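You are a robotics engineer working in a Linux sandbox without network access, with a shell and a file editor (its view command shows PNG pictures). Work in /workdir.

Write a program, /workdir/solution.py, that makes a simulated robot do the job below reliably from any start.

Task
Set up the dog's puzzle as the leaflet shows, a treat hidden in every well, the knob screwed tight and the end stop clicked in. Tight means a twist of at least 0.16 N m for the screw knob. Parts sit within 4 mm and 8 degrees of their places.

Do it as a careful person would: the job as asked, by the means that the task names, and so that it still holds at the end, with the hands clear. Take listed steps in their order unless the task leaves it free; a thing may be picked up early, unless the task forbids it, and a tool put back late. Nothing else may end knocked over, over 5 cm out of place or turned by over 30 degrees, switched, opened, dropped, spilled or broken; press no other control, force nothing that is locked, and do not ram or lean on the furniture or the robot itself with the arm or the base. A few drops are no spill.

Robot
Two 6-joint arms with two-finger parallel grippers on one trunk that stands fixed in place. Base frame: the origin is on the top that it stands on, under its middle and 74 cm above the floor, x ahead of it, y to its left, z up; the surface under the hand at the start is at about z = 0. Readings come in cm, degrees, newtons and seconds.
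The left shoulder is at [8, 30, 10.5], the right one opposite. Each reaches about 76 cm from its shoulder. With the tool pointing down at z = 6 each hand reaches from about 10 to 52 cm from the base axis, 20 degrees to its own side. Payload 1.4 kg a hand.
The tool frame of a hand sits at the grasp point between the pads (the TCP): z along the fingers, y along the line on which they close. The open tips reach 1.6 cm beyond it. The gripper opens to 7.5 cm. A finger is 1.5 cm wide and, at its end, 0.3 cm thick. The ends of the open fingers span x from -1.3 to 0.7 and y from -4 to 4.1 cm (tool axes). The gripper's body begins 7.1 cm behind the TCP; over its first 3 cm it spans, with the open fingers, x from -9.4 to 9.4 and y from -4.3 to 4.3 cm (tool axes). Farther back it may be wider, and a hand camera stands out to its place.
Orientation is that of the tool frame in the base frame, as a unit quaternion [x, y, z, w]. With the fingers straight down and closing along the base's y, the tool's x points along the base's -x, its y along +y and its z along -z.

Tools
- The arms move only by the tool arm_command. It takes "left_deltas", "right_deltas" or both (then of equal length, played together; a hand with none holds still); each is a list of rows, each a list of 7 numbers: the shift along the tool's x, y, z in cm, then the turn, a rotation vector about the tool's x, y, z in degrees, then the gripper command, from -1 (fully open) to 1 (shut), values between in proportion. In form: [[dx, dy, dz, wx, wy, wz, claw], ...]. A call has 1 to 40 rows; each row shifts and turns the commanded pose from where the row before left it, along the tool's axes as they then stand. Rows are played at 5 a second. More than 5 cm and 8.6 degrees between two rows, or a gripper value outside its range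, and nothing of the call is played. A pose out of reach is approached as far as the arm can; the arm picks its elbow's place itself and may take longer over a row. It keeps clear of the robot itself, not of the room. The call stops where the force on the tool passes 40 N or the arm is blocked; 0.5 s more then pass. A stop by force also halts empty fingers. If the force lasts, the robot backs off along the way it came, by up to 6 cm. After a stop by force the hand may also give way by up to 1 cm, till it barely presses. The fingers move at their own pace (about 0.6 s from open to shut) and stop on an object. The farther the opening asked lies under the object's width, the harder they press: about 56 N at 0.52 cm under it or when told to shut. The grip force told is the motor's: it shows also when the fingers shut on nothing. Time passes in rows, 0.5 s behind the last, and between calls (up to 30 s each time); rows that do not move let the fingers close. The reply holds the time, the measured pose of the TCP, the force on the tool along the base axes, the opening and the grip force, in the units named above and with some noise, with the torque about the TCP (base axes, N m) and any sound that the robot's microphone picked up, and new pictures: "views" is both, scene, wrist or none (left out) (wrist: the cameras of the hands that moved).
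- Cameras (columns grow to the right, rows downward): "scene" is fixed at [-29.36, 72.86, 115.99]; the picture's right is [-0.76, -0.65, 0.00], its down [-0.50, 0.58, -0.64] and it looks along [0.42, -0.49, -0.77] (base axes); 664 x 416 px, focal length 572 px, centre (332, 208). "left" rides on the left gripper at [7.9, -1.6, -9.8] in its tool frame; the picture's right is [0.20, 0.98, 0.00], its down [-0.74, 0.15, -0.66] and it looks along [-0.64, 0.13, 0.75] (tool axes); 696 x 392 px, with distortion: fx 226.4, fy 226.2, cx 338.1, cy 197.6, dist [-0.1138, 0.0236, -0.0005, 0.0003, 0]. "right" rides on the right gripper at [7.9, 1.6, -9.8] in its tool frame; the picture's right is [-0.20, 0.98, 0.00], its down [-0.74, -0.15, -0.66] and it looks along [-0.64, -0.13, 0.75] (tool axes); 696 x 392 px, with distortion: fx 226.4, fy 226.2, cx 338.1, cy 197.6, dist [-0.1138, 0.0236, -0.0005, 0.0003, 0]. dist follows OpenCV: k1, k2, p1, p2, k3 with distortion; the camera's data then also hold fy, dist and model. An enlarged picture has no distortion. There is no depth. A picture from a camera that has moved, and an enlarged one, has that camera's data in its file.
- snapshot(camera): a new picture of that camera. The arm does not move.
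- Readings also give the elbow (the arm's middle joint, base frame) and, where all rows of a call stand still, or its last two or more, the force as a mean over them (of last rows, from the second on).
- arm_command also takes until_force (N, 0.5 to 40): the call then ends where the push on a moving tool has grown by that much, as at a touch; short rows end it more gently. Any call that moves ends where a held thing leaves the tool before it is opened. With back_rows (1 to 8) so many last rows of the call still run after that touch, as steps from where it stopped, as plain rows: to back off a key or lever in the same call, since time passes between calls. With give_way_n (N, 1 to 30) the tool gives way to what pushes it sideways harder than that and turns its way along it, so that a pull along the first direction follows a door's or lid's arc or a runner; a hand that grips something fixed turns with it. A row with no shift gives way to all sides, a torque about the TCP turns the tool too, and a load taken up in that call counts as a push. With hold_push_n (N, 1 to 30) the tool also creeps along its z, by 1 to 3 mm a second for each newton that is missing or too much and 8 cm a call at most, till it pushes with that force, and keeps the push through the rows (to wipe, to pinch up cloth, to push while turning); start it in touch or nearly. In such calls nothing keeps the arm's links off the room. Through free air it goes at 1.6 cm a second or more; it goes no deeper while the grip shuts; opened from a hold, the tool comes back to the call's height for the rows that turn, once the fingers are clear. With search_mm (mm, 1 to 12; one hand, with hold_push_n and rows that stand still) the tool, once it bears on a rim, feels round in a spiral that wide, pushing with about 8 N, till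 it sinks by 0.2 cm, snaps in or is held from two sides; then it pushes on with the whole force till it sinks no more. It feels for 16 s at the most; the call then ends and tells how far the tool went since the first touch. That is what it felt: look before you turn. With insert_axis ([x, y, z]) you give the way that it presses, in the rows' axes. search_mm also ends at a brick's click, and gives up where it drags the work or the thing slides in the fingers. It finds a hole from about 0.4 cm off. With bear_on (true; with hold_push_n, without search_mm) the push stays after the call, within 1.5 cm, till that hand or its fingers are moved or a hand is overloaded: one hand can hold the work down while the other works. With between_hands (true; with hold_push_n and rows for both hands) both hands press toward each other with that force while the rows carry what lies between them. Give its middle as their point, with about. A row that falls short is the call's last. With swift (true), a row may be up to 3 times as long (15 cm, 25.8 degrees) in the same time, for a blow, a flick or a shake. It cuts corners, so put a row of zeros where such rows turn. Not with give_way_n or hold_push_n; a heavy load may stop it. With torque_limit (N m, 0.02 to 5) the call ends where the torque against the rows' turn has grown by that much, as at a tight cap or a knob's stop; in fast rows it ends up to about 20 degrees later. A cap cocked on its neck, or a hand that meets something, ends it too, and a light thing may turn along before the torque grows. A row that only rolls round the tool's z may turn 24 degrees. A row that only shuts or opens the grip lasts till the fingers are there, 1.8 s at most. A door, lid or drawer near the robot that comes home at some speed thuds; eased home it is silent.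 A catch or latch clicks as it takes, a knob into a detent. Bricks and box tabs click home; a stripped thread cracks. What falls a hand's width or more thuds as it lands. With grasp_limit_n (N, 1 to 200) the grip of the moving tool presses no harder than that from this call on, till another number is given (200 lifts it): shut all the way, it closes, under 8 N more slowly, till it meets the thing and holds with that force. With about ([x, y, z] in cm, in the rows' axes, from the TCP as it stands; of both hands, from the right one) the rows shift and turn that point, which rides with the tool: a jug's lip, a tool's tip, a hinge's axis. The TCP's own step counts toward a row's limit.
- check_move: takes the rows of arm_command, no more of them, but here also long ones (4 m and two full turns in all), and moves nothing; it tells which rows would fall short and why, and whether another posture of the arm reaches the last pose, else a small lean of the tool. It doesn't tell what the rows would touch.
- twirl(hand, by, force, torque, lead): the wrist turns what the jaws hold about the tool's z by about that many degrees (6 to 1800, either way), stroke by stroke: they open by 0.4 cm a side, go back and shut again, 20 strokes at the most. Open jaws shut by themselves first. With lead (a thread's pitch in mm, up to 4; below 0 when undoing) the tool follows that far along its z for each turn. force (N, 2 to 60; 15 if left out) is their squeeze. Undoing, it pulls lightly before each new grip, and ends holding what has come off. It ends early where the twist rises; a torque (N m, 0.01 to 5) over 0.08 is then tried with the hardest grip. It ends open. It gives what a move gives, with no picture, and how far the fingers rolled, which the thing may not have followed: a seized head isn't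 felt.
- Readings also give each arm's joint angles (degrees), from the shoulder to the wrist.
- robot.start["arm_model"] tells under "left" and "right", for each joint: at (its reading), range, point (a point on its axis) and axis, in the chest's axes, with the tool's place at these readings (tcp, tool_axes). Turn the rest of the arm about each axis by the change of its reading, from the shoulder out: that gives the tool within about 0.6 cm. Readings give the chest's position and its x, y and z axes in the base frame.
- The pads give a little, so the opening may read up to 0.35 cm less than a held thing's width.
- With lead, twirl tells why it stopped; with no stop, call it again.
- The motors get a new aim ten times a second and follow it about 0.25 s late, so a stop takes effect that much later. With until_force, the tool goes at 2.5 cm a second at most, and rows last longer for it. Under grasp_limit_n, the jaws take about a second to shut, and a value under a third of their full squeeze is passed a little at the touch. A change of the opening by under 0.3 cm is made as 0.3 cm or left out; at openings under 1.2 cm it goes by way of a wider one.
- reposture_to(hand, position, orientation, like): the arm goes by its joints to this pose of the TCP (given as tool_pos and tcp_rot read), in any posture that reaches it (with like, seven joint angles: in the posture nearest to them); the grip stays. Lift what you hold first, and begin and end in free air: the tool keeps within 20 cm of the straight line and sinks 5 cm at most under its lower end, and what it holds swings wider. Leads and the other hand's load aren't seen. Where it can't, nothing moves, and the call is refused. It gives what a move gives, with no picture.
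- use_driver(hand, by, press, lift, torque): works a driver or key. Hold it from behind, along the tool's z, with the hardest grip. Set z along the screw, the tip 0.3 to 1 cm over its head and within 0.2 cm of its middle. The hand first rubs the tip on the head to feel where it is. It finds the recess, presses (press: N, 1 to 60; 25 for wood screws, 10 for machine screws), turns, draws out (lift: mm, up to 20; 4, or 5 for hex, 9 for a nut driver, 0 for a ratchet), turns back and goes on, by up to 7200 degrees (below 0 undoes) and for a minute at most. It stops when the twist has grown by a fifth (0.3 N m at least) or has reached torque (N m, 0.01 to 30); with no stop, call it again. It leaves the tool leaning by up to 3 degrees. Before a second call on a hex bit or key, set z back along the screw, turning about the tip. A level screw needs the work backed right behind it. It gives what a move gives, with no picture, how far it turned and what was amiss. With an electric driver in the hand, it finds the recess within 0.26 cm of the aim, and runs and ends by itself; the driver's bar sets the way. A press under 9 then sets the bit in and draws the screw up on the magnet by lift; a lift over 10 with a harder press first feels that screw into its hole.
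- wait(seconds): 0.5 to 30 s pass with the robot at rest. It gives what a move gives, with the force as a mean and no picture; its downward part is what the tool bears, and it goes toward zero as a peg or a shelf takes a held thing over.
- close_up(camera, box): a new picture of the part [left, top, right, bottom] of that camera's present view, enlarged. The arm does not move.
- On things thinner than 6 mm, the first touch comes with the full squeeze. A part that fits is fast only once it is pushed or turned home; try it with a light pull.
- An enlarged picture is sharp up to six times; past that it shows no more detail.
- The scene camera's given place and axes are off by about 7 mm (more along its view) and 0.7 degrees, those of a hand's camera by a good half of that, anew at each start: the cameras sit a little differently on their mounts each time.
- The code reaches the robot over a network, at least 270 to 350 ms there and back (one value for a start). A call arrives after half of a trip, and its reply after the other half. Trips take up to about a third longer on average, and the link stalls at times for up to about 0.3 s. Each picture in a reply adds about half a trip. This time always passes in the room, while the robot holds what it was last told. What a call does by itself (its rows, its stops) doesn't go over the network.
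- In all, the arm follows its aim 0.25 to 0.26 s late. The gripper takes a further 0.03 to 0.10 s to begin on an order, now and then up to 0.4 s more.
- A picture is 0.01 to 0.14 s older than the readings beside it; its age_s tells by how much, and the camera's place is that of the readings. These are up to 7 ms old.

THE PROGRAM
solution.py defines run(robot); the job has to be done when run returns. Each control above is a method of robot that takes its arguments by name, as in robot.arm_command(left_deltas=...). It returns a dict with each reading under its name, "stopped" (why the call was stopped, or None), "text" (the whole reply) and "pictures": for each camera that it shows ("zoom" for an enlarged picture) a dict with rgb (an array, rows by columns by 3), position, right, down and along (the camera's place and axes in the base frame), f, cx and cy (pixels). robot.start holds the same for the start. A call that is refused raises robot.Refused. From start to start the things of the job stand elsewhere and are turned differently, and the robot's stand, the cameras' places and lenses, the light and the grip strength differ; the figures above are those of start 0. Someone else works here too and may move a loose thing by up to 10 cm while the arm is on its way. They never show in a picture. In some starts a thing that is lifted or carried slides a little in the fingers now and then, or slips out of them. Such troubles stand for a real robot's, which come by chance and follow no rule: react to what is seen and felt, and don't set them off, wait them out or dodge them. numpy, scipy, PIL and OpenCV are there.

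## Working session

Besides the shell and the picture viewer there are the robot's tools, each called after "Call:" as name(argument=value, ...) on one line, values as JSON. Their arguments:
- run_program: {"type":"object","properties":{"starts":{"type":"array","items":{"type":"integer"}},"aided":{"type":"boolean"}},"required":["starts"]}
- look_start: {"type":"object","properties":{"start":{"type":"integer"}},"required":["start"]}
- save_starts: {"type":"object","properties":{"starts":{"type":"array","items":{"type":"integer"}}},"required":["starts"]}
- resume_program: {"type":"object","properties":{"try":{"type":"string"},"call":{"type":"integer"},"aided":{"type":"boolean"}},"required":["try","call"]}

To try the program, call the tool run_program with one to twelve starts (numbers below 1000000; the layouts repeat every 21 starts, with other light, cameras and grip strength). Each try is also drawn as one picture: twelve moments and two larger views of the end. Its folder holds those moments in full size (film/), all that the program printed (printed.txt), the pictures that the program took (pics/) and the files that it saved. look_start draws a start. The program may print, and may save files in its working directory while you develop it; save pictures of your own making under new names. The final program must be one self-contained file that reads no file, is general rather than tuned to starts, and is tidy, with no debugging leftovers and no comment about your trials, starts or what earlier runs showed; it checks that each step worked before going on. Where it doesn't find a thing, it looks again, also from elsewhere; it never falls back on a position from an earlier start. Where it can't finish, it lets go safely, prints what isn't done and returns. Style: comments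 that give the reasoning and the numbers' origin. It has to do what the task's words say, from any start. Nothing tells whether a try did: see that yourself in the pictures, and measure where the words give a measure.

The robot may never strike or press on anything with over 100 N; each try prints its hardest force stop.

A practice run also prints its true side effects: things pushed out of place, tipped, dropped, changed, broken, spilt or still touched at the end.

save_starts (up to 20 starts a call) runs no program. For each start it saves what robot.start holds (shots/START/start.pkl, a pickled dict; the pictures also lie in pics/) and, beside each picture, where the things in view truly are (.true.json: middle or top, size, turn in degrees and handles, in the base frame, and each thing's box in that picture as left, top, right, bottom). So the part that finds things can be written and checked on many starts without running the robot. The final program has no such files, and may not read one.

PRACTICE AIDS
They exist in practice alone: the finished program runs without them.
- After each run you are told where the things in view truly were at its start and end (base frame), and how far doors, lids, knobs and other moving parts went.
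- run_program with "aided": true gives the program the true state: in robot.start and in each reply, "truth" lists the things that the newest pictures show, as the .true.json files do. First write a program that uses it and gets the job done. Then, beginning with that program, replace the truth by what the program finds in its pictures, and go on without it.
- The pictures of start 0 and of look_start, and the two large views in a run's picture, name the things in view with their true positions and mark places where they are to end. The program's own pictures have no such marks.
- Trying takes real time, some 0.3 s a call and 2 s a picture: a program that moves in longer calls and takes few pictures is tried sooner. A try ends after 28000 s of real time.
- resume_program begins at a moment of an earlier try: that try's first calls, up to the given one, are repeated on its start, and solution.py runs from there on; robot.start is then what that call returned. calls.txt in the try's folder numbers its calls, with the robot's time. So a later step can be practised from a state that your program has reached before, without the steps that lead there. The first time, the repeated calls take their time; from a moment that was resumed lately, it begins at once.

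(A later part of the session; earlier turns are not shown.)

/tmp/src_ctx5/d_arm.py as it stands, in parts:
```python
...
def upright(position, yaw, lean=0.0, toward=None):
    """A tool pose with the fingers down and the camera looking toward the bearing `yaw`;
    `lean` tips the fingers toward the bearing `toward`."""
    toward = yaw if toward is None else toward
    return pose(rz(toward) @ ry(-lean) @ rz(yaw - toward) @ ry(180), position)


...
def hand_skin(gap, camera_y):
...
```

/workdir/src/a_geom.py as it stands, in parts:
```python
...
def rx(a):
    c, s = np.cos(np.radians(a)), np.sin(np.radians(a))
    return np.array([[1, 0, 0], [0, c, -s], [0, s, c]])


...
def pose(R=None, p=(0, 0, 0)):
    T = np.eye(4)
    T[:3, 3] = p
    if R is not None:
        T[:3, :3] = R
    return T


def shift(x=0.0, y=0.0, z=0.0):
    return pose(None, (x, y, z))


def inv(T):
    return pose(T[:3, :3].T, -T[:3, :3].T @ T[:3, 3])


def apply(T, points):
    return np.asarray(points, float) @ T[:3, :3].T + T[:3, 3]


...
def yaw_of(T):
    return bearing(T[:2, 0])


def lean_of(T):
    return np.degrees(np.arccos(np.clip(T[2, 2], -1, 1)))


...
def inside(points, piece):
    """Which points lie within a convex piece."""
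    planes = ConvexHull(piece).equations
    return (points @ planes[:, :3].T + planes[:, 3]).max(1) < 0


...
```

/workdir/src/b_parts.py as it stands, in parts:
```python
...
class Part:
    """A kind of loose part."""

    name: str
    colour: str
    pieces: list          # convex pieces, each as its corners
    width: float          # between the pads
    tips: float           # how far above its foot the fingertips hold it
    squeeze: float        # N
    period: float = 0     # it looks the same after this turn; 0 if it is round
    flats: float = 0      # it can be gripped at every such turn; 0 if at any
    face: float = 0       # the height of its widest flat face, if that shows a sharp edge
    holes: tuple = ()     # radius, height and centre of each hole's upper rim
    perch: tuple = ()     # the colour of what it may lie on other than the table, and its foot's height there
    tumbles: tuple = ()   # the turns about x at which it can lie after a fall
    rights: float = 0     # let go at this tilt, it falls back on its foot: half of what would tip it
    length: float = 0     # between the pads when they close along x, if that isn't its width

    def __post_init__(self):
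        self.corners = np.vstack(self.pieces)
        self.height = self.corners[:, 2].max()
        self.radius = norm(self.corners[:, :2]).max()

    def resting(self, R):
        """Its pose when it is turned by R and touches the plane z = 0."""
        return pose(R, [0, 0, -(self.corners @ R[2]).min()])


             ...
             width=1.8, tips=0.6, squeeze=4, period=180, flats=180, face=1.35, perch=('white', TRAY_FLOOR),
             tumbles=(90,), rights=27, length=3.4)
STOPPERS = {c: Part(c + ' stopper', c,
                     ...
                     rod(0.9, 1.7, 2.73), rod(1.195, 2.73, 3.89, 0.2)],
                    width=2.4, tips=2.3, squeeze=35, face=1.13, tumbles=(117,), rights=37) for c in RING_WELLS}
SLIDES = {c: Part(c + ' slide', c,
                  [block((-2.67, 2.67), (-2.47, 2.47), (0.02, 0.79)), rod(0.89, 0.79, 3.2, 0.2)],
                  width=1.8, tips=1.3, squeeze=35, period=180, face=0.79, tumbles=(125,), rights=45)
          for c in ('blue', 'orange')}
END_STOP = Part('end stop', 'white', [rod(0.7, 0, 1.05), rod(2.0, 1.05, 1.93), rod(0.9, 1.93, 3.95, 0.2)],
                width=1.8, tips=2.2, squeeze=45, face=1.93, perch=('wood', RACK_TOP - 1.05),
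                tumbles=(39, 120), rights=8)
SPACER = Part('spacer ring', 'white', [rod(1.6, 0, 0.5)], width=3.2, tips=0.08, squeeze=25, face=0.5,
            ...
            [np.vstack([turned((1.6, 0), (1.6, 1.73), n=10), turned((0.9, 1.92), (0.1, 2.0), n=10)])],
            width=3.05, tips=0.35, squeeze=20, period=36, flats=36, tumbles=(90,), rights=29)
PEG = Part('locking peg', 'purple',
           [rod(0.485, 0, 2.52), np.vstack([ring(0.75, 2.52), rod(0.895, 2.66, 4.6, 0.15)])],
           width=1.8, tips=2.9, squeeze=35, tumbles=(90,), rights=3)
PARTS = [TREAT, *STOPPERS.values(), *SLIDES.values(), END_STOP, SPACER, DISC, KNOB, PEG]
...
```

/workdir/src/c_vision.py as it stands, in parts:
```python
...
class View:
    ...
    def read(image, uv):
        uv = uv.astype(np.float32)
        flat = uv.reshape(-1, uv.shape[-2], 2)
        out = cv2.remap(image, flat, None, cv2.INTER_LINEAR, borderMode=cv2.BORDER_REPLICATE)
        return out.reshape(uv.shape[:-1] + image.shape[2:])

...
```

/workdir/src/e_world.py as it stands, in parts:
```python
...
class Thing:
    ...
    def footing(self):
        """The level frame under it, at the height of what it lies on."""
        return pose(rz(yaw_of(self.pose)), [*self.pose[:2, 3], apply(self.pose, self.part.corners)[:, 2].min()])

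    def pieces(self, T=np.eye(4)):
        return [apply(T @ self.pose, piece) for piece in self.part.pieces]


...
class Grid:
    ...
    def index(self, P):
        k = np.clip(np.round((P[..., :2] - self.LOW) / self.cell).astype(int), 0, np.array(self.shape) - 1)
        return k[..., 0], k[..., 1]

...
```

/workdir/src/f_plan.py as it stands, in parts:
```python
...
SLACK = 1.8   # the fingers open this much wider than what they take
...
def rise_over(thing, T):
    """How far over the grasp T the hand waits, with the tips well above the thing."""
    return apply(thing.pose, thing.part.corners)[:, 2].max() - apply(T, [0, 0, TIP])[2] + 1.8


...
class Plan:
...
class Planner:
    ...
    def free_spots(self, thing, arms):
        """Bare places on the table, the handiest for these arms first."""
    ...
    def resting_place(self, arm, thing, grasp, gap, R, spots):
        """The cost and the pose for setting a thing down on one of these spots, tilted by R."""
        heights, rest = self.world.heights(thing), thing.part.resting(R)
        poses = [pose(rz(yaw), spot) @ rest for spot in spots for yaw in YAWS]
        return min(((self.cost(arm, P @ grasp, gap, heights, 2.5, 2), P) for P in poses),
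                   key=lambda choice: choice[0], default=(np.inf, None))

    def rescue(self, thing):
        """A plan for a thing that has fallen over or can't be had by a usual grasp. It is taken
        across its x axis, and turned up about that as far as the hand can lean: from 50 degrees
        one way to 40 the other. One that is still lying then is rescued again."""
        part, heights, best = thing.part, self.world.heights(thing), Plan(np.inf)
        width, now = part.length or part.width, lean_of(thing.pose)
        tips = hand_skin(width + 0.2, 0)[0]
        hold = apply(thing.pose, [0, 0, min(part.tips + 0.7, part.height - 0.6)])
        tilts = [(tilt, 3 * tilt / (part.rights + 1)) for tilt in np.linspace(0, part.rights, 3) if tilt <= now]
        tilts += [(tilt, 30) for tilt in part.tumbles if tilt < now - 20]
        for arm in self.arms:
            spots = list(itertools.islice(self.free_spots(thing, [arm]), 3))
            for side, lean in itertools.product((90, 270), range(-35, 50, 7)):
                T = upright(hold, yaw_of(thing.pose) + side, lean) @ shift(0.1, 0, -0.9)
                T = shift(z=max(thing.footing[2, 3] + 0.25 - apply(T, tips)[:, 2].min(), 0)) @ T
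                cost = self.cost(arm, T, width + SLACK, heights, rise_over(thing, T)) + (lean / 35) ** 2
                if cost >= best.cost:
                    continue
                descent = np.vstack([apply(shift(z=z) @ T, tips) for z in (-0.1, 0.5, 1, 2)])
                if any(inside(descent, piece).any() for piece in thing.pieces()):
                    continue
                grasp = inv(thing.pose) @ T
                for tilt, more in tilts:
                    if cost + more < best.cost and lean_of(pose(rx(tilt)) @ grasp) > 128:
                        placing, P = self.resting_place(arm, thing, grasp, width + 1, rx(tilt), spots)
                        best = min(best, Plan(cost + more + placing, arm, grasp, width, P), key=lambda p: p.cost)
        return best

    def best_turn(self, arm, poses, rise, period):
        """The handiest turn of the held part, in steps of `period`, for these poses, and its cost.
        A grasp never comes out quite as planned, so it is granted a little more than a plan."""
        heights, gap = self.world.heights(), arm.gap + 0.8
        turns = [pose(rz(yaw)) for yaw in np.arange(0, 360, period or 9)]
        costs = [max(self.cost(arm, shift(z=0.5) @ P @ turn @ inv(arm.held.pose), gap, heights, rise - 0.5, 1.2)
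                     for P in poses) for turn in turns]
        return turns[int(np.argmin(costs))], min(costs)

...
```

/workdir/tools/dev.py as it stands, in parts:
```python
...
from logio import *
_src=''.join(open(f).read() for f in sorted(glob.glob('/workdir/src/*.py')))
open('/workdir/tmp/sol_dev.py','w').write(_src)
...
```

```bash
cd /workdir && cat > tools/ed.py <<'EOF'
def sub(path, a, b, n=1):
    s=open(path).read(); assert s.count(a)>=1, (path,a); assert n!=1 or s.count(a)==1,(path,a,s.count(a)); open(path,'w').write(s.replace(a,b))
def cut(path, a, b, new):
    s=open(path).read(); i=s.index(a); j=s.index(b,i); open(path,'w').write(s[:i]+new+s[j:])
A,B,C,D,E,F,G=['/workdir/src/'+n for n in('a_geom.py','b_parts.py','c_vision.py','d_arm.py','e_world.py','f_plan.py','g_job.py')]
T='/workdir/exp/trace.py'
EOF
PYTHONPATH=tools python3 - <<'EOF'
from ed import *
sub(B,"    length: float = 0     # between the pads when they close along x, if that isn't its width\n","    holds: tuple = ()     # the height and the width of each place where it can be gripped along x\n")
sub(B,"rights=27, length=3.4)","rights=27, holds=((0.7, 3.4),))")
sub(B,"face=1.13, tumbles=(117,), rights=37)","face=1.13,\n                    tumbles=(117,), rights=37, holds=((3.2, 2.4), (0.9, 5.1)))")
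sub(B,"face=0.79, tumbles=(125,), rights=45)\n          for c","face=0.79,\n                  tumbles=(125,), rights=45, holds=((0.4, 5.2),)) for c")
sub(B,"rights=8)","rights=8, holds=((3.0, 1.8), (1.5, 4.0)))")
sub(B,"flats=36, tumbles=(90,), rights=29)","flats=36,\n            tumbles=(90,), rights=29, holds=((1.0, 3.1),))")
sub(B,"rights=3)","rights=3, holds=((3.6, 1.8),))")
cut(F,"        width, now = part.length","    def best_turn(",'''        now = lean_of(thing.pose)
        tilts = [(tilt, 3 * tilt / (part.rights + 1)) for tilt in np.linspace(0, part.rights, 3) if tilt <= now]
        tilts += [(tilt, 30) for tilt in part.tumbles if tilt < now - 20]
        for arm, (height, width) in itertools.product(self.arms, part.holds):
            spots, tips = list(itertools.islice(self.free_spots(thing, [arm]), 3)), hand_skin(width + 0.4, 0)[0]
            for side, lean in itertools.product((90, 270), range(-35, 50, 7)):
                T = upright(apply(thing.pose, [0, 0, height]), yaw_of(thing.pose) + side, lean) @ shift(0.1, 0, -0.9)
                T = shift(z=max(thing.footing[2, 3] + 0.25 - apply(T, tips)[:, 2].min(), 0)) @ T
                cost = self.cost(arm, T, width + SLACK, heights, rise_over(thing, T)) + (lean / 35) ** 2 + width / 2
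                descent = np.vstack([apply(shift(z=z) @ T, tips) for z in (-0.1, 0.5, 1, 2)])
                if cost >= best.cost or any(inside(descent, piece).any() for piece in thing.pieces()):
                    continue
                grasp = inv(thing.pose) @ T
                for tilt, more in tilts:
                    if cost + more < best.cost and lean_of(pose(rx(tilt)) @ grasp) > 120:
                        placing, P = self.resting_place(arm, thing, grasp, width + 1, rx(tilt), spots)
                        best = min(best, Plan(cost + more + placing, arm, grasp, width, P), key=lambda p: p.cost)
        return best

''')
EOF
python3 tmp/t13.py; tools/build.sh exp/trace.py
```

```text
[ 15.4 -34.2   0.4] r 3 -21>-21 tilt 0 0s
treat 90 ['r 6 -14>49 tilt 26 1s', 'r 5 -14>49 tilt 26 0s', 'r 6 -14>49 tilt 26 1s', 'r 6 42>-34 tilt 13 1s', 'r 5 -14>49 tilt 26 1s', 'r 7 -14>49 tilt 26 1s', 'l 7 28>-35 tilt 26 1s']
red stopper 117 ['r 5 -21>59 tilt 37 1s', 'NONE', 'r 6 -21>59 tilt 37 1s', 'r 7 42>-38 tilt 37 1s', 'r 5 -21>59 tilt 37 0s', 'NONE', 'l 8 42>-38 tilt 37 1s']
blue slide 125 ['r 7 -28>52 tilt 45 1s', 'NONE', 'r 8 -28>52 tilt 45 1s', 'r 9 42>-38 tilt 45 1s', 'r 8 -28>52 tilt 45 0s', 'NONE', 'l 9 42>-38 tilt 45 1s']
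end stop 39 ['r 2 -14>25 tilt 0 1s', 'r 2 0>39 tilt 0 1s', 'r 2 -14>25 tilt 0 1s', 'r 2 28>-11 tilt 0 1s', 'r 1 -14>25 tilt 0 1s', 'l 5 14>45 tilt 7 1s', 'l 2 28>-11 tilt 0 1s']
end stop 120 ['r 34 -35>46 tilt 39 1s', 'NONE', 'r 41 -35>46 tilt 39 1s', 'r 35 42>-39 tilt 39 1s', 'NONE', 'NONE', 'l 35 42>-39 tilt 39 1s']
screw knob 90 ['r 5 -28>48 tilt 14 1s', 'r 5 -14>47 tilt 29 0s', 'r 5 -28>48 tilt 14 1s', 'r 6 42>-33 tilt 14 1s', 'r 4 -28>48 tilt 14 0s', 'NONE', 'l 6 42>-33 tilt 14 1s']
locking peg 90 ['r 3 -35>55 tilt 0 1s', 'NONE', 'NONE', 'r 5 42>-48 tilt 0 1s', 'r 5 -28>59 tilt 3 0s', 'NONE', 'NONE']
```

Call:
run_program(starts=[13,4,2,7,8,9,10,11], aided=true)

```text
start 13: the program ran to its end; ended at 454 s after 204 calls; force stops 0; side effects: none; picture: runs/015_start13/film.png
truly, at the start (base frame, cm): dog puzzle board middle [23.0, -1.6, 3.9], turned -84.0 degrees; bone shaped treat middle [15.4, -34.2, 1.1], turned 7.0 degrees; bone shaped treat middle [16.1, -39.0, 1.1], turned 13.0 degrees; bone shaped treat middle [16.9, -43.8, 1.1], turned 5.0 degrees; bone shaped treat middle [17.7, -48.7, 1.1], turned 1.0 degrees; bone shaped treat middle [20.7, -33.3, 1.1], turned 17.0 degrees; bone shaped treat middle [21.5, -38.2, 1.1], turned 10.0 degrees; bone shaped treat middle [22.2, -43.0, 1.1], turned 12.0 degrees; bone shaped treat middle [23.0, -47.8, 1.1], turned 10.0 degrees; red stopper middle [41.5, -20.8, 2.0], turned -9.0 degrees; yellow stopper middle [40.0, -13.5, 2.0], turned -97.0 degrees; blue slide middle [42.4, 30.0, 1.6], turned -93.0 degrees; orange slide middle [42.1, 20.1, 1.6], turned -10.0 degrees; spacer ring middle [44.3, -6.2, 2.3], turned -85.0 degrees; puzzle disc middle [23.6, 34.8, 1.4], turned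 173.0 degrees; locking peg middle [54.6, 24.5, 2.3], turned -124.0 degrees
truly, at the end (base frame, cm): dog puzzle board middle [23.0, -1.6, 3.9], turned -84.0 degrees; bone shaped treat middle [15.4, -34.2, 1.1], turned 7.0 degrees; bone shaped treat middle [18.6, -6.4, 1.9], turned 96.0 degrees; bone shaped treat middle [20.0, 3.8, 1.9], turned 95.0 degrees; bone shaped treat middle [19.1, -11.8, 1.9], turned 96.0 degrees; bone shaped treat middle [20.7, -33.3, 1.1], turned 17.0 degrees; bone shaped treat middle [26.5, 8.7, 1.9], turned 97.0 degrees; bone shaped treat middle [19.0, 11.6, 1.9], turned 96.0 degrees; bone shaped treat middle [28.4, -4.2, 1.9], turned 96.0 degrees; red stopper middle [41.5, -20.8, 2.0], turned -9.0 degrees; green stopper middle [39.5, -40.6, 2.0], turned 111.0 degrees; yellow stopper middle [40.0, -13.5, 2.0], turned -97.0 degrees; blue slide middle [42.4, 30.0, 1.6], turned -93.0 degrees; orange slide middle [42.1, 20.1, 1.6], turned -10.0 degrees; spacer ring middle [44.3, -6.2, 2.3], turned -85.0 degrees; puzzle disc middle [23.6, 34.8, 1.4], turned 173.0 degrees
Stopped at treat in well 7: no hand can take it to its place.
Not done: treat in well 7, treat in well 8, red stopper, green stopper, yellow stopper, blue slide, orange slide, end stop, spacer ring, disc, screw knob, locking peg.

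start 4: the program ran to its end; ended at 364 s after 152 calls; force stops 1, the hardest at 40 N; side effects: none; picture: runs/015_start4/film.png
truly, at the start (base frame, cm): dog puzzle board middle [22.4, -20.3, 3.9], turned -89.0 degrees; bone shaped treat middle [17.3, -45.4, 1.1], turned -2.0 degrees; bone shaped treat middle [17.3, -50.3, 1.1], turned 4.0 degrees; bone shaped treat middle [17.3, -55.2, 1.1], turned -4.0 degrees; bone shaped treat middle [17.3, -60.1, 1.1], turned -7.0 degrees; bone shaped treat middle [22.7, -45.4, 1.1], turned 9.0 degrees; bone shaped treat middle [22.7, -50.3, 1.1], turned 1.0 degrees; bone shaped treat middle [22.7, -55.2, 1.1], turned 3.0 degrees; bone shaped treat middle [22.7, -60.1, 1.1], turned 1.0 degrees; red stopper middle [-0.8, -45.2, 2.0], turned -44.0 degrees; green stopper middle [40.5, -37.5, 2.0], turned -32.0 degrees; yellow stopper middle [33.6, -71.4, 2.0], turned -141.0 degrees; blue slide middle [40.3, 0.9, 1.6], turned 156.0 degrees; orange slide middle [49.9, 12.5, 1.6], turned -59.0 degrees; spacer ring middle [42.0, -19.6, 2.3], turned -72.0 degrees; puzzle disc middle [17.1, 12.0, 1.4], turned 64.0 degrees
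truly, at the end (base frame, cm): dog puzzle board middle [22.4, -20.3, 3.9], turned -89.0 degrees; bone shaped treat middle [17.3, -55.2, 1.1], turned -4.0 degrees; bone shaped treat middle [17.3, -60.1, 1.1], turned -7.0 degrees; bone shaped treat middle [17.6, -24.7, 1.9], turned 91.0 degrees; bone shaped treat middle [22.7, -55.2, 1.1], turned 3.0 degrees; bone shaped treat middle [22.7, -60.1, 1.1], turned 1.0 degrees; red stopper middle [-0.8, -45.2, 2.0], turned -44.0 degrees; green stopper middle [40.5, -37.5, 2.0], turned -32.0 degrees; yellow stopper middle [33.6, -71.4, 2.0], turned -141.0 degrees; blue slide middle [40.3, 0.9, 1.6], turned 156.0 degrees; orange slide middle [49.9, 12.5, 1.6], turned -59.0 degrees; spacer ring middle [42.0, -19.6, 2.3], turned -72.0 degrees; puzzle disc middle [17.1, 12.0, 1.4], turned 64.0 degrees; locking peg middle [38.6, -25.8, 2.3], turned 51.0 degrees; screw knob middle [34.7, -53.1, 1.0], turned 63.0 degrees; end stop middle [40.1, -13.9, 2.5], turned -72.0 degrees
Stopped at treat in well 5: no hand can take it to its place.
Not done: treat in well 5, treat in well 6, treat in well 7, treat in well 8, red stopper, green stopper, yellow stopper, blue slide, orange slide, end stop, spacer ring, disc, screw knob, locking peg.

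start 2: the program ran to its end; ended at 1352 s after 577 calls; force stops 0; side effects: none; picture: runs/015_start2/film.png
truly, at the start (base frame, cm): dog puzzle board middle [28.5, 25.0, 3.9], turned -90.0 degrees; bone shaped treat middle [22.6, -4.5, 1.1], turned -2.0 degrees; bone shaped treat middle [22.5, -9.4, 1.1], turned 3.0 degrees; bone shaped treat middle [22.5, -14.3, 1.1], turned -4.0 degrees; bone shaped treat middle [22.5, -19.2, 1.1], turned -8.0 degrees; bone shaped treat middle [28.0, -4.6, 1.1], turned 8.0 degrees; bone shaped treat middle [27.9, -9.5, 1.1], turned 1.0 degrees; bone shaped treat middle [27.9, -14.4, 1.1], turned 2.0 degrees; bone shaped treat middle [27.9, -19.3, 1.1], turned 1.0 degrees; red stopper middle [11.6, -9.7, 2.0], turned -171.0 degrees; green stopper middle [44.9, 6.3, 2.0], turned -157.0 degrees; yellow stopper middle [44.8, -27.1, 2.0], turned -55.0 degrees; blue slide middle [26.2, 62.7, 1.6], turned 72.0 degrees; orange slide middle [37.3, 58.7, 1.6], turned -34.0 degrees; spacer ring middle [45.9, 16.4, 2.3], turned -77.0 degrees; puzzle disc middle [11.4, 57.1, 1.4], turned 111.0 degrees
truly, at the end (base frame, cm): dog puzzle board middle [28.5, 25.0, 3.9], turned -90.0 degrees; red stopper middle [33.6, 22.0, 4.7], turned -82.0 degrees; green stopper middle [33.7, 15.7, 4.7], turned -165.0 degrees; yellow stopper middle [33.7, 9.4, 4.7], turned -1.0 degrees; blue slide middle [23.8, 21.0, 4.9], turned -90.0 degrees; orange slide middle [23.7, 15.6, 4.9], turned -90.0 degrees; puzzle disc middle [28.5, 34.9, 5.2], turned -91.0 degrees; locking peg middle [31.2, 30.1, 4.5], turned -13.0 degrees; screw knob middle [28.5, 34.8, 7.7], turned -72.0 degrees; end stop middle [23.8, 10.8, 4.2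], turned 130.0 degrees; top frame middle [0.8, -84.0, 0.6], turned -90.0 degrees; birdfeeder roof middle [18.5, -86.5, 3.3], turned -90.0 degrees
The puzzle is set up.

start 7: the program ran to its end; ended at 596 s after 255 calls; force stops 0; side effects: none; picture: runs/015_start7/film.png
truly, at the start (base frame, cm): dog puzzle board middle [25.2, -11.2, 3.9], turned -87.0 degrees; bone shaped treat middle [17.8, -41.0, 1.1], turned -27.0 degrees; bone shaped treat middle [15.7, -45.5, 1.1], turned -21.0 degrees; bone shaped treat middle [13.6, -49.9, 1.1], turned -29.0 degrees; bone shaped treat middle [11.5, -54.3, 1.1], turned -33.0 degrees; bone shaped treat middle [22.7, -43.4, 1.1], turned -17.0 degrees; bone shaped treat middle [20.6, -47.8, 1.1], turned -24.0 degrees; bone shaped treat middle [18.5, -52.2, 1.1], turned -23.0 degrees; bone shaped treat middle [16.4, -56.6, 1.1], turned -24.0 degrees; red stopper middle [48.6, -46.9, 2.0], turned -177.0 degrees; green stopper middle [34.1, -43.2, 2.0], turned 47.0 degrees; yellow stopper middle [45.3, -55.1, 2.0], turned -143.0 degrees; blue slide middle [59.5, 17.0, 1.6], turned 78.0 degrees; orange slide middle [44.9, 2.9, 1.6], turned 96.0 degrees; spacer ring middle [41.2, -16.8, 2.3], turned -94.0 degrees; puzzle disc middle [26.5, 23.8, 1.4], turned -28.0 degrees
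truly, at the end (base frame, cm): dog puzzle board middle [25.2, -11.2, 3.9], turned -87.0 degrees; bone shaped treat middle [31.2, -26.7, 1.9], turned 93.0 degrees; bone shaped treat middle [22.1, 2.2, 1.9], turned 91.0 degrees; bone shaped treat middle [30.7, -20.6, 1.9], turned 94.0 degrees; bone shaped treat middle [30.5, -14.2, 1.9], turned 94.0 degrees; bone shaped treat middle [22.5, -5.8, 1.9], turned 94.0 degrees; bone shaped treat middle [29.4, -1.5, 1.9], turned 94.0 degrees; bone shaped treat middle [20.8, -15.7, 1.9], turned 93.0 degrees; bone shaped treat middle [21.1, -21.2, 1.9], turned 94.0 degrees; red stopper middle [48.6, -46.9, 2.0], turned -177.0 degrees; green stopper middle [29.6, -51.9, 2.0], turned 59.0 degrees; yellow stopper middle [45.3, -55.1, 2.0], turned -143.0 degrees; blue slide middle [59.5, 17.0, 1.6], turned 78.0 degrees; orange slide middle [44.9, 2.9, 1.6], turned 96.0 degrees; spacer ring middle [41.2, -16.8, 2.3], turned -94.0 degrees; puzzle disc middle [26.5, 23.8, 1.4], turned -28.0 degrees
Stopped at red stopper: no hand can take it to its place.
Not done: red stopper, green stopper, yellow stopper, blue slide, orange slide, end stop, spacer ring, disc, screw knob, locking peg.

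start 8: the program ran to its end; ended at 1680 s after 628 calls; force stops 0; side effects: none; picture: runs/015_start8/film.png
truly, at the start (base frame, cm): dog puzzle board middle [29.0, -13.8, 3.9], turned -93.0 degrees; bone shaped treat middle [20.1, -40.2, 1.1], turned 4.0 degrees; bone shaped treat middle [20.6, -45.0, 1.1], turned 9.0 degrees; bone shaped treat middle [21.1, -49.9, 1.1], turned 1.0 degrees; bone shaped treat middle [21.5, -54.8, 1.1], turned -2.0 degrees; bone shaped treat middle [25.5, -39.7, 1.1], turned 14.0 degrees; bone shaped treat middle [26.0, -44.5, 1.1], turned 6.0 degrees; bone shaped treat middle [26.4, -49.4, 1.1], turned 8.0 degrees; bone shaped treat middle [26.9, -54.3, 1.1], turned 7.0 degrees; red stopper middle [36.1, -67.0, 2.0], turned 134.0 degrees; green stopper middle [48.1, -49.6, 2.0], turned 98.0 degrees; yellow stopper middle [6.3, -44.4, 2.0], turned -7.0 degrees; blue slide middle [49.1, 14.8, 1.6], turned 6.0 degrees; orange slide middle [42.8, 24.1, 1.6], turned 10.0 degrees; spacer ring middle [44.1, -18.7, 2.3], turned -94.0 degrees; puzzle disc middle [21.6, 18.4, 1.4], turned -176.0 degrees
truly, at the end (base frame, cm): dog puzzle board middle [29.0, -13.8, 3.9], turned -93.0 degrees; red stopper middle [34.1, -17.0, 4.7], turned -147.0 degrees; green stopper middle [33.7, -23.3, 4.7], turned 95.0 degrees; yellow stopper middle [33.3, -29.7, 4.7], turned 116.0 degrees; blue slide middle [24.0, -17.5, 4.9], turned -93.0 degrees; orange slide middle [23.7, -22.9, 4.9], turned -93.0 degrees; puzzle disc middle [29.5, -4.0, 5.2], turned -94.0 degrees; locking peg middle [44.3, 5.7, 2.3], turned 144.0 degrees; screw knob middle [29.5, -4.0, 7.7], turned -39.0 degrees; end stop middle [23.5,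 -27.8, 4.2], turned -61.0 degrees; biscuit tray middle [23.5, -47.2, 0.5], turned -85.0 degrees
Stopped at screw knob: it doesn't get tight.
Not done: screw knob, locking peg.

start 9: the program ran to its end; ended at 585 s after 249 calls; force stops 0; side effects: none; picture: runs/015_start9/film.png
truly, at the start (base frame, cm): dog puzzle board middle [28.5, 25.0, 3.9], turned -86.0 degrees; bone shaped treat middle [22.6, 0.0, 1.1], turned -2.0 degrees; bone shaped treat middle [22.6, -4.9, 1.1], turned 3.0 degrees; bone shaped treat middle [22.5, -9.8, 1.1], turned -4.0 degrees; bone shaped treat middle [22.5, -14.7, 1.1], turned -8.0 degrees; bone shaped treat middle [28.0, -0.1, 1.1], turned 8.0 degrees; bone shaped treat middle [28.0, -5.0, 1.1], turned 1.0 degrees; bone shaped treat middle [27.9, -9.9, 1.1], turned 2.0 degrees; bone shaped treat middle [27.9, -14.8, 1.1], turned 1.0 degrees; red stopper middle [46.4, -5.3, 2.0], turned -122.0 degrees; green stopper middle [11.1, 3.9, 2.0], turned 26.0 degrees; yellow stopper middle [30.5, -24.7, 2.0], turned -71.0 degrees; blue slide middle [49.0, 52.3, 1.6], turned -80.0 degrees; orange slide middle [40.3, 51.0, 1.6], turned -56.0 degrees; spacer ring middle [43.4, 23.2, 2.3], turned -91.0 degrees; puzzle disc middle [19.9, 64.9, 1.4], turned -42.0 degrees
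truly, at the end (base frame, cm): dog puzzle board middle [28.5, 25.0, 3.9], turned -86.0 degrees; bone shaped treat middle [32.7, 34.9, 1.9], turned 96.0 degrees; bone shaped treat middle [24.1, 20.7, 1.9], turned -88.0 degrees; bone shaped treat middle [25.7, 30.9, 1.9], turned -86.0 degrees; bone shaped treat middle [34.0, 22.4, 1.9], turned -84.0 degrees; bone shaped treat middle [28.0, -0.1, 1.1], turned 8.0 degrees; bone shaped treat middle [25.3, 38.6, 1.9], turned 95.0 degrees; bone shaped treat middle [24.4, 15.6, 1.9], turned -86.0 degrees; bone shaped treat middle [34.4, 16.2, 1.9], turned 93.0 degrees; red stopper middle [46.4, -5.3, 2.0], turned -122.0 degrees; green stopper middle [11.1, 3.9, 2.0], turned 26.0 degrees; yellow stopper middle [30.5, -24.7, 2.0], turned -71.0 degrees; blue slide middle [49.0, 52.3, 1.6], turned -80.0 degrees; orange slide middle [40.3, 51.0, 1.6], turned -56.0 degrees; spacer ring middle [43.4, 23.2, 2.3], turned -91.0 degrees; puzzle disc middle [19.9, 64.9, 1.4], turned -42.0 degrees
Stopped at treat in well 8: no hand can take it to its place.
Not done: treat in well 8, red stopper, green stopper, yellow stopper, blue slide, orange slide, end stop, spacer ring, disc, screw knob, locking peg.

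start 10: the program ran to its end; ended at 1329 s after 581 calls; force stops 0; side effects: none; picture: runs/015_start10/film.png
truly, at the start (base frame, cm): dog puzzle board middle [26.9, 16.3, 3.9], turned -94.0 degrees; bone shaped treat middle [25.0, -9.9, 1.1], turned 1.0 degrees; bone shaped treat middle [25.2, -14.8, 1.1], turned 7.0 degrees; bone shaped treat middle [25.5, -19.7, 1.1], turned -1.0 degrees; bone shaped treat middle [25.7, -24.6, 1.1], turned -5.0 degrees; bone shaped treat middle [30.4, -9.7, 1.1], turned 11.0 degrees; bone shaped treat middle [30.6, -14.6, 1.1], turned 4.0 degrees; bone shaped treat middle [30.9, -19.5, 1.1], turned 5.0 degrees; bone shaped treat middle [31.1, -24.4, 1.1], turned 4.0 degrees; red stopper middle [35.5, -35.3, 2.0], turned 58.0 degrees; green stopper middle [9.6, -11.5, 2.0], turned -170.0 degrees; yellow stopper middle [41.4, -17.8, 2.0], turned -165.0 degrees; blue slide middle [45.2, 38.3, 1.6], turned 1.0 degrees; orange slide middle [52.0, 46.9, 1.6], turned 101.0 degrees; spacer ring middle [43.2, 13.0, 2.3], turned -92.0 degrees; puzzle disc middle [23.7, 55.5, 1.4], turned -152.0 degrees
truly, at the end (base frame, cm): dog puzzle board middle [26.9, 16.3, 3.9], turned -94.0 degrees; red stopper middle [31.9, 12.9, 4.8], turned 134.0 degrees; green stopper middle [31.3, 6.6, 4.7], turned -166.0 degrees; yellow stopper middle [30.9, 0.4, 4.7], turned -171.0 degrees; blue slide middle [22.0, 12.7, 4.9], turned -94.0 degrees; orange slide middle [21.5, 7.3, 4.9], turned 86.0 degrees; puzzle disc middle [27.6, 26.1, 5.2], turned -94.0 degrees; locking peg middle [30.1, 21.1, 4.5], turned 43.0 degrees; screw knob middle [27.7, 26.1, 7.7], turned 139.0 degrees; end stop middle [21.1, 2.4,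 4.2], turned -160.0 degrees; top frame middle [0.8, -94.0, 0.6], turned -90.0 degrees
The puzzle is set up.

start 11: the program ran to its end; ended at 2270 s after 950 calls; force stops 0; side effects: none; picture: runs/015_start11/film.png
truly, at the start (base frame, cm): dog puzzle board middle [30.3, -4.0, 3.9], turned -90.0 degrees; bone shaped treat middle [27.0, -28.5, 1.1], turned 1.0 degrees; bone shaped treat middle [27.3, -33.4, 1.1], turned 7.0 degrees; bone shaped treat middle [27.6, -38.3, 1.1], turned -1.0 degrees; bone shaped treat middle [27.8, -43.2, 1.1], turned -4.0 degrees; bone shaped treat middle [32.4, -28.2, 1.1], turned 12.0 degrees; bone shaped treat middle [32.7, -33.1, 1.1], turned 4.0 degrees; bone shaped treat middle [33.0, -38.0, 1.1], turned 6.0 degrees; bone shaped treat middle [33.2, -42.9, 1.1], turned 5.0 degrees; red stopper middle [15.1, -13.9, 2.0], turned -90.0 degrees; green stopper middle [17.7, -30.6, 2.0], turned -43.0 degrees; yellow stopper middle [43.5, -51.2, 2.0], turned -127.0 degrees; blue slide middle [37.3, 21.7, 1.6], turned 67.0 degrees; orange slide middle [60.4, 28.3, 1.6], turned -131.0 degrees; spacer ring middle [46.3, -4.3, 2.3], turned -82.0 degrees; puzzle disc middle [30.6, 37.5, 1.4], turned -94.0 degrees
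truly, at the end (base frame, cm): dog puzzle board middle [30.3, -4.0, 3.9], turned -90.0 degrees; red stopper middle [35.4, -7.0, 4.7], turned -172.0 degrees; green stopper middle [35.4, -13.3, 4.7], turned -70.0 degrees; yellow stopper middle [35.4, -19.6, 4.7], turned -82.0 degrees; blue slide middle [25.5, -7.9, 4.9], turned 90.0 degrees; orange slide middle [25.5, -13.3, 4.9], turned 89.0 degrees; puzzle disc middle [30.4, 5.9, 5.2], turned -89.0 degrees; locking peg middle [33.2, 1.1, 4.5], turned 117.0 degrees; screw knob middle [30.4, 5.8, 7.7], turned 36.0 degrees; end stop middle [25.5, -18.2, 4.2], turned 61.0 degrees; biscuit tray middle [30.1, -35.7, 0.5], turned -87.0 degrees
The puzzle is set up.
```

```bash
cd /workdir && ls runs | tail -30 && wc -l src/*.py && cat src/f_plan.py
```

```text
005_start11
005_start13
006_start13
007_start13
008_start0
008_start13
009_start0
009_start18
009_start4
010_start0
011_start0
011_start1
011_start2
012_start1
012_start3
013_start0
013_start1
013_start3
013_start4
013_start5
013_start6
014_start13
015_start10
015_start11
015_start13
015_start2
015_start4
015_start7
015_start8
015_start9
   117 src/a_geom.py
   162 src/b_parts.py
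   430 src/c_vision.py
   360 src/d_arm.py
   324 src/e_world.py
   268 src/f_plan.py
   549 src/g_job.py
  2210 total


# ---------------------------------------------------------------------------
# Planning: which hand takes a part and how, and the way there.
# ---------------------------------------------------------------------------

# Grasps differ in yaw and in lean about the closing line, which leaves the pads upright.
# 18 degrees divide both the knob's flats and a half turn; leaning out adds 12 cm of reach.
YAWS = np.arange(0, 360, 18)
LEANS = (0, 12, 22, 30, -15, -30)
SLACK = 1.8   # the fingers open this much wider than what they take


def grasp_pose(part, yaw, lean):
    """The tool's pose in a part's frame: the pads' middle on its axis, the tips at their height."""
    T = upright((0, 0, 0), yaw, lean)
    pad = apply(T, [-0.1, 0, 0.9])
    lowest = apply(T, [[FINGER[0][1], 0, TIP], [FINGER_FRONT, 0, TIP]])[:, 2].min()
    return shift(-pad[0], -pad[1], part.tips - lowest) @ T


def rise_over(thing, T):
    """How far over the grasp T the hand waits, with the tips well above the thing."""
    return apply(thing.pose, thing.part.corners)[:, 2].max() - apply(T, [0, 0, TIP])[2] + 1.8


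def folded(costs, part):
    """The costs of placing a part by each grasp, turned whichever way it looks the same."""
    steps = int(part.period // YAWS[1]) or 1
    return np.min([np.roll(costs, k, -1) for k in range(0, len(YAWS), steps)], 0)


@dataclass
class Plan:
    cost: float
    arm: Arm = None
    grasp: np.ndarray = None    # the tool in the part's frame
    width: float = 0            # between the pads
    halfway: np.ndarray = None  # where the part is set down for a new grasp, if it has to be


class Planner:
    # The cost of a stance by the widest margin of the height map that it keeps.
    CROWDING = (6.0, 2.0, 0.4, 0.0)

    def __init__(self, world, arms):
        self.world, self.arms = world, arms
        self.active = arms[0]   # the other one is folded away
        self.shunned = []       # tool poses near which something has gone wrong

    def off_the_arms(self, arm, points):
        """The distance from the own arm's column and from the other, folded arm."""
        return min(norm(points[:, :2] - other.link.base[:2]).min() - (5.8 if other is arm else 9)
                   for other in self.arms)

    def cost(self, arm, T, gap, heights, rise, spare=3):
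        """How awkward a tool pose is; infinite if it or the pose `rise` above it can't be had with
        `spare` degrees left in each joint. What is clear of a height map stays so on the way up."""
        q = arm.solve(T, spare)
        high = None if q is None else arm.solve(shift(z=rise) @ T, spare)
        if high is None:
            return np.inf
        tips, body, links = arm.skin(q, gap)
        # The robot's own guard halts the hand 0.7 cm short of its column.
        if self.off_the_arms(arm, np.vstack([tips, body])) < 0.3 * spare + 0.5:
            return np.inf
        if tips[:, 2].min() < TOP and self.world.on_board(T[:3, 3]):
            tips[:, 2] = np.maximum(tips[:, 2], LIP_TOP)   # the height map is too coarse for the wells
        bulk = np.vstack([body, links])
        levels = [k for k in range(4) if heights.room(tips, k) > -0.05 and heights.room(bulk, min(k + 1, 3)) > 0.8]
        if not levels:
            return np.inf
        margin = np.min([q - arm.link.low, arm.link.high - q, high - arm.link.low, arm.link.high - high])
        steps = [to_step(inv(S) @ T) for S in self.shunned]
        troubles = sum(norm(step[:3]) < 7 and norm(step[3:]) < 25 for step in steps)
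        return self.CROWDING[levels[-1]] + (5 / margin) ** 2 + (q[4] / 30) ** 2 + (q[5] / 90) ** 2 + 3 * troubles

    def costs(self, part, P, heights, rise=None, wanted=True):
        """The cost of each arm, lean and yaw for taking up a part at the pose P or, with a `rise`
        to come down from, for putting it there."""
        costs = np.full((2, len(LEANS), len(YAWS)), np.inf)
        gap, rise = (part.width + 0.8, rise) if rise else (part.width + SLACK, part.height - part.tips + 1.8)
        for a, l, y in np.argwhere(np.broadcast_to(wanted & (YAWS % (part.flats or 1) == 0), costs.shape)):
            T = P @ grasp_pose(part, YAWS[y], LEANS[l])
            costs[a, l, y] = self.cost(self.arms[a], T, gap, heights, rise) + (LEANS[l] / 25) ** 2
        return costs

    def stations(self, goal):
        """The poses that a held part has to take on the board, and how far it hovers above them."""
        poses = [shift(z=max(-goal.press, 0)) @ goal.entry]
        if goal.part is KNOB:
            poses += [goal.pose @ pose(rz(-KNOB.flats))]   # the wrist needs room for a stroke
        return [self.world.board @ P for P in poses], goal.hover - poses[0][2, 3]

    def goal_costs(self, goal):
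        heights, part, costs = self.world.heights(), goal.part, 0
        poses, rise = self.stations(goal)
        for P in poses:
            costs = np.maximum(costs, self.costs(part, P, heights, rise, costs < np.inf))
        if part is KNOB:
            costs[:, 1:] = np.inf   # it is screwed about the tool's own axis
        return folded(costs, part)

    def pick_costs(self, thing):
        part = thing.part
        costs = self.costs(part, thing.pose, self.world.heights(thing), wanted=not thing.fallen)
        for a, l, y in np.argwhere(costs < np.inf):
            # Among equals, stay with the posture that the arm is in.
            T = thing.pose @ grasp_pose(part, YAWS[y], LEANS[l])
            costs[a, l, y] += 0.5 * min(norm(to_step(inv(self.arms[a].tool()) @ T)[3:]) / 20, 1)
        return costs

    def choose(self, part, costs, halfway=None, extra=0.0):
        a, l, y = np.unravel_index(costs.argmin(), costs.shape)
        return Plan(costs.min() + extra, self.arms[a], grasp_pose(part, YAWS[y], LEANS[l]), part.width, halfway)

    def free_spots(self, thing, arms):
        """Bare places on the table, the handiest for these arms first."""
        heights = self.world.heights(thing).widened[0][::2, ::2]
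        free = ((heights < 0.3) & self.world.bare).astype(np.uint8)
        room = cv2.distanceTransform(free, cv2.DIST_L2, 5) * COARSE.cell - thing.part.radius
        points = COARSE.points
        reaches = [norm(points[..., :2] - arm.link.base[:2]) for arm in arms]
        rank = sum(((reach - 30) / 10) ** 4 for reach in reaches) - np.minimum(room, 4)
        rank[(room < 1) | (points[..., 0] < 5) | (np.abs(points[..., 1]) > 55)] = np.inf
        while rank.min() < 40:
            spot = points.reshape(-1, 3)[rank.argmin()]
            rank[norm(points - spot) < 5] = np.inf
            yield spot

    def plan(self, thing, placing):
        """The best grasp for a thing, given the costs of placing it. If no grasp serves well at both
        ends, it is set down on the way, to be taken afresh by either hand."""
        part, picking = thing.part, self.pick_costs(thing)
        if picking.min() == np.inf:
            return self.rescue(thing)
        best = self.choose(part, picking + placing)
        if best.cost < picking.min() + placing.min() + 8 or placing.min() == np.inf:
            return best
        arms = [self.arms[costs.min((1, 2)).argmin()] for costs in (picking, placing)]
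        heights = self.world.heights(thing)
        wanted = ((picking < np.inf) | (placing < np.inf)).any(-1, keepdims=True)
        allowed = np.where(YAWS % (part.flats or 1) == 0, 0, np.inf)
        for count, spot in enumerate(self.free_spots(thing, arms)):
            # Each yaw in the room is rated once, as the part's round twin would be.
            there = self.costs(replace(part, flats=0), shift(*spot), heights, wanted=wanted)
            for k, yaw in enumerate(YAWS):
                by_grasp = np.roll(there, -k, -1) + allowed
                plan = self.choose(part, picking + by_grasp, pose(rz(yaw), spot), (by_grasp + placing).min() + 3)
                best = min(best, plan, key=lambda p: p.cost)
            if count >= (2 if best.cost < 25 else 8):
                break
        return best

    def resting_place(self, arm, thing, grasp, gap, R, spots):
        """The cost and the pose for setting a thing down on one of these spots, tilted by R."""
        heights, rest = self.world.heights(thing), thing.part.resting(R)
        poses = [pose(rz(yaw), spot) @ rest for spot in spots for yaw in YAWS]
        return min(((self.cost(arm, P @ grasp, gap, heights, 2.5, 2), P) for P in poses),
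                   key=lambda choice: choice[0], default=(np.inf, None))

    def rescue(self, thing):
        """A plan for a thing that has fallen over or can't be had by a usual grasp. It is taken
        across its x axis, and turned up about that as far as the hand can lean: from 50 degrees
        one way to 40 the other. One that is still lying then is rescued again."""
        part, heights, best = thing.part, self.world.heights(thing), Plan(np.inf)
        now = lean_of(thing.pose)
        tilts = [(tilt, 3 * tilt / (part.rights + 1)) for tilt in np.linspace(0, part.rights, 3) if tilt <= now]
        tilts += [(tilt, 30) for tilt in part.tumbles if tilt < now - 20]
        for arm, (height, width) in itertools.product(self.arms, part.holds):
            spots, tips = list(itertools.islice(self.free_spots(thing, [arm]), 3)), hand_skin(width + 0.4, 0)[0]
            for side, lean in itertools.product((90, 270), range(-35, 50, 7)):
                T = upright(apply(thing.pose, [0, 0, height]), yaw_of(thing.pose) + side, lean) @ shift(0.1, 0, -0.9)
                T = shift(z=max(thing.footing[2, 3] + 0.25 - apply(T, tips)[:, 2].min(), 0)) @ T
                cost = self.cost(arm, T, width + SLACK, heights, rise_over(thing, T)) + (lean / 35) ** 2 + width / 2
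                descent = np.vstack([apply(shift(z=z) @ T, tips) for z in (-0.1, 0.5, 1, 2)])
                if cost >= best.cost or any(inside(descent, piece).any() for piece in thing.pieces()):
                    continue
                grasp = inv(thing.pose) @ T
                for tilt, more in tilts:
                    if cost + more < best.cost and lean_of(pose(rx(tilt)) @ grasp) > 120:
                        placing, P = self.resting_place(arm, thing, grasp, width + 1, rx(tilt), spots)
                        best = min(best, Plan(cost + more + placing, arm, grasp, width, P), key=lambda p: p.cost)
        return best

    def best_turn(self, arm, poses, rise, period):
        """The handiest turn of the held part, in steps of `period`, for these poses, and its cost.
        A grasp never comes out quite as planned, so it is granted a little more than a plan."""
        heights, gap = self.world.heights(), arm.gap + 0.8
        turns = [pose(rz(yaw)) for yaw in np.arange(0, 360, period or 9)]
        costs = [max(self.cost(arm, shift(z=0.5) @ P @ turn @ inv(arm.held.pose), gap, heights, rise - 0.5, 1.2)
                     for P in poses) for turn in turns]
        return turns[int(np.argmin(costs))], min(costs)

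    def pusher(self, part, start, end):
        """The arm for pushing a slide by its knob from one place along the channel to another, and
        the pose of its shut fingers in the slide's frame. Their flat side pushes best, then their
        straight front edge; their slanting back would press the slide down."""
        heights, best = self.world.heights(), (np.inf, None, None)
        for yaw, lean in itertools.product(YAWS, LEANS):
            T = shift(z=0.15) @ grasp_pose(part, yaw, lean)
            blade = apply(T, hand_skin(0, 0)[0])
            blade = blade[blade[:, 2] < part.height - 0.2]
            leading = blade[blade[:, 0] < blade[:, 0].min() + 0.6].mean(0)
            T = shift(part.width / 2 - blade[:, 0].min(), -leading[1]) @ T
            awkward = min(abs(wrap(yaw - 90, 180)) / 20, 2) ** 2 + 5 * (abs(yaw - 180) < 60) + (lean / 20) ** 2
            for arm in self.arms:
                cost = 0
                for x in np.linspace(start, end, 6):
                    if cost + awkward < best[0]:
                        cost = max(cost, self.cost(arm, self.world.board @ shift(x, CHANNEL_Y, TOP) @ T, 0, heights, 3))
                best = min(best, (cost + awkward + (arm is not self.active), arm, T), key=lambda choice: choice[0])
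        return best[1:]

    def viewpoint(self, spot):
        """The arm and posture for a look at a spot from above."""
        heights, best = self.world.heights(), (np.inf, None, None)
        for arm, short, lean, roll in itertools.product(self.arms, (2, 7, 12, -5), (0, 20), (0, -60, 60)):
            yaw = bearing(spot - arm.link.base[:2]) + roll
            T = upright([*spot - short * rz(yaw)[:2, 0], 12], yaw, lean)
            cost = self.cost(arm, T, arm.gap, heights, 1) + abs(short - 2) / 2 + (arm is not self.active)
            best = min(best, (cost, arm, arm.solve(T)), key=lambda choice: choice[0])
        return best[1:]

    def points(self, arm, q):
        """The hand with its load, and the links behind it."""
        tips, body, links = arm.skin(q, arm.gap)
        load = [apply(arm.tool(q) @ arm.held.pose, arm.held.part.corners[::3])] if arm.held else []
        return np.vstack([tips, body, *load]), links

    def raised(self, arm, q, height):
        """Postures from q straight up, till all of the hand is at that height. Where the arm is
        stretched too far for that, it swings up about its shoulder."""
        postures, T = [q], arm.tool(q)
        rise = height - self.points(arm, q)[0][:, 2].min()
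        for z in between(np.zeros(1), np.array([rise]), 2.0) if rise > 0.1 else ():
            q = arm.solve(shift(z=z[0]) @ T, 1)
            if q is None:
                now = arm.tool(postures[-1])[:3, 3]
                swing = np.degrees((T[2, 3] + z[0] - now[2]) / norm((now - arm.link.base)[:2]))
                q = postures[-1] - swing * np.eye(6)[1]
            postures.append(q)
        return postures

    def tucked(self, arm, azimuth, lean=0):
        """The hand drawn in and high up, where it can swing over everything on the table."""
        return arm.link.joints(upright(arm.link.base * [1, 1, 0] + rz(azimuth) @ [24, 0, 15], azimuth, lean))

    def route(self, arm, goal, without=None):
        """Postures that lead up, across and down to the posture `goal`; None if there is no way."""
        heights = self.world.heights(without)

        def clear(q, level):
            hand, links = self.points(arm, q)
            return (heights.room(np.vstack([hand, links]), level) > 0.3 * level
                    and self.off_the_arms(arm, hand) > 0)

        first, last = self.tucked(arm, arm.q[0]), self.tucked(arm, goal[0])
        detours = ([], [self.tucked(arm, (arm.q[0] + goal[0]) / 2)], [first], [last], [first, last])
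        # Every loose part is lower than 4.7 cm, so a hand at 5.8 also clears one that was moved.
        for level, vias, height in itertools.product((3, 2, 1), detours, (5.8, 9.2, 12.5)):
            up, down = self.raised(arm, arm.q, height), self.raised(arm, goal, height)
            corners = [up[-1], *vias, down[-1]]
            across = [q for a, b in zip(corners, corners[1:]) for q in between(a, b, 5)]
            if all(clear(q, level) for q in across):
                # The arm trails its command, so it pauses at the corners.
                return up[1:] + up[1:][-1:] + across + (down[::-1] if len(down) > 1 else [])
        return None
```

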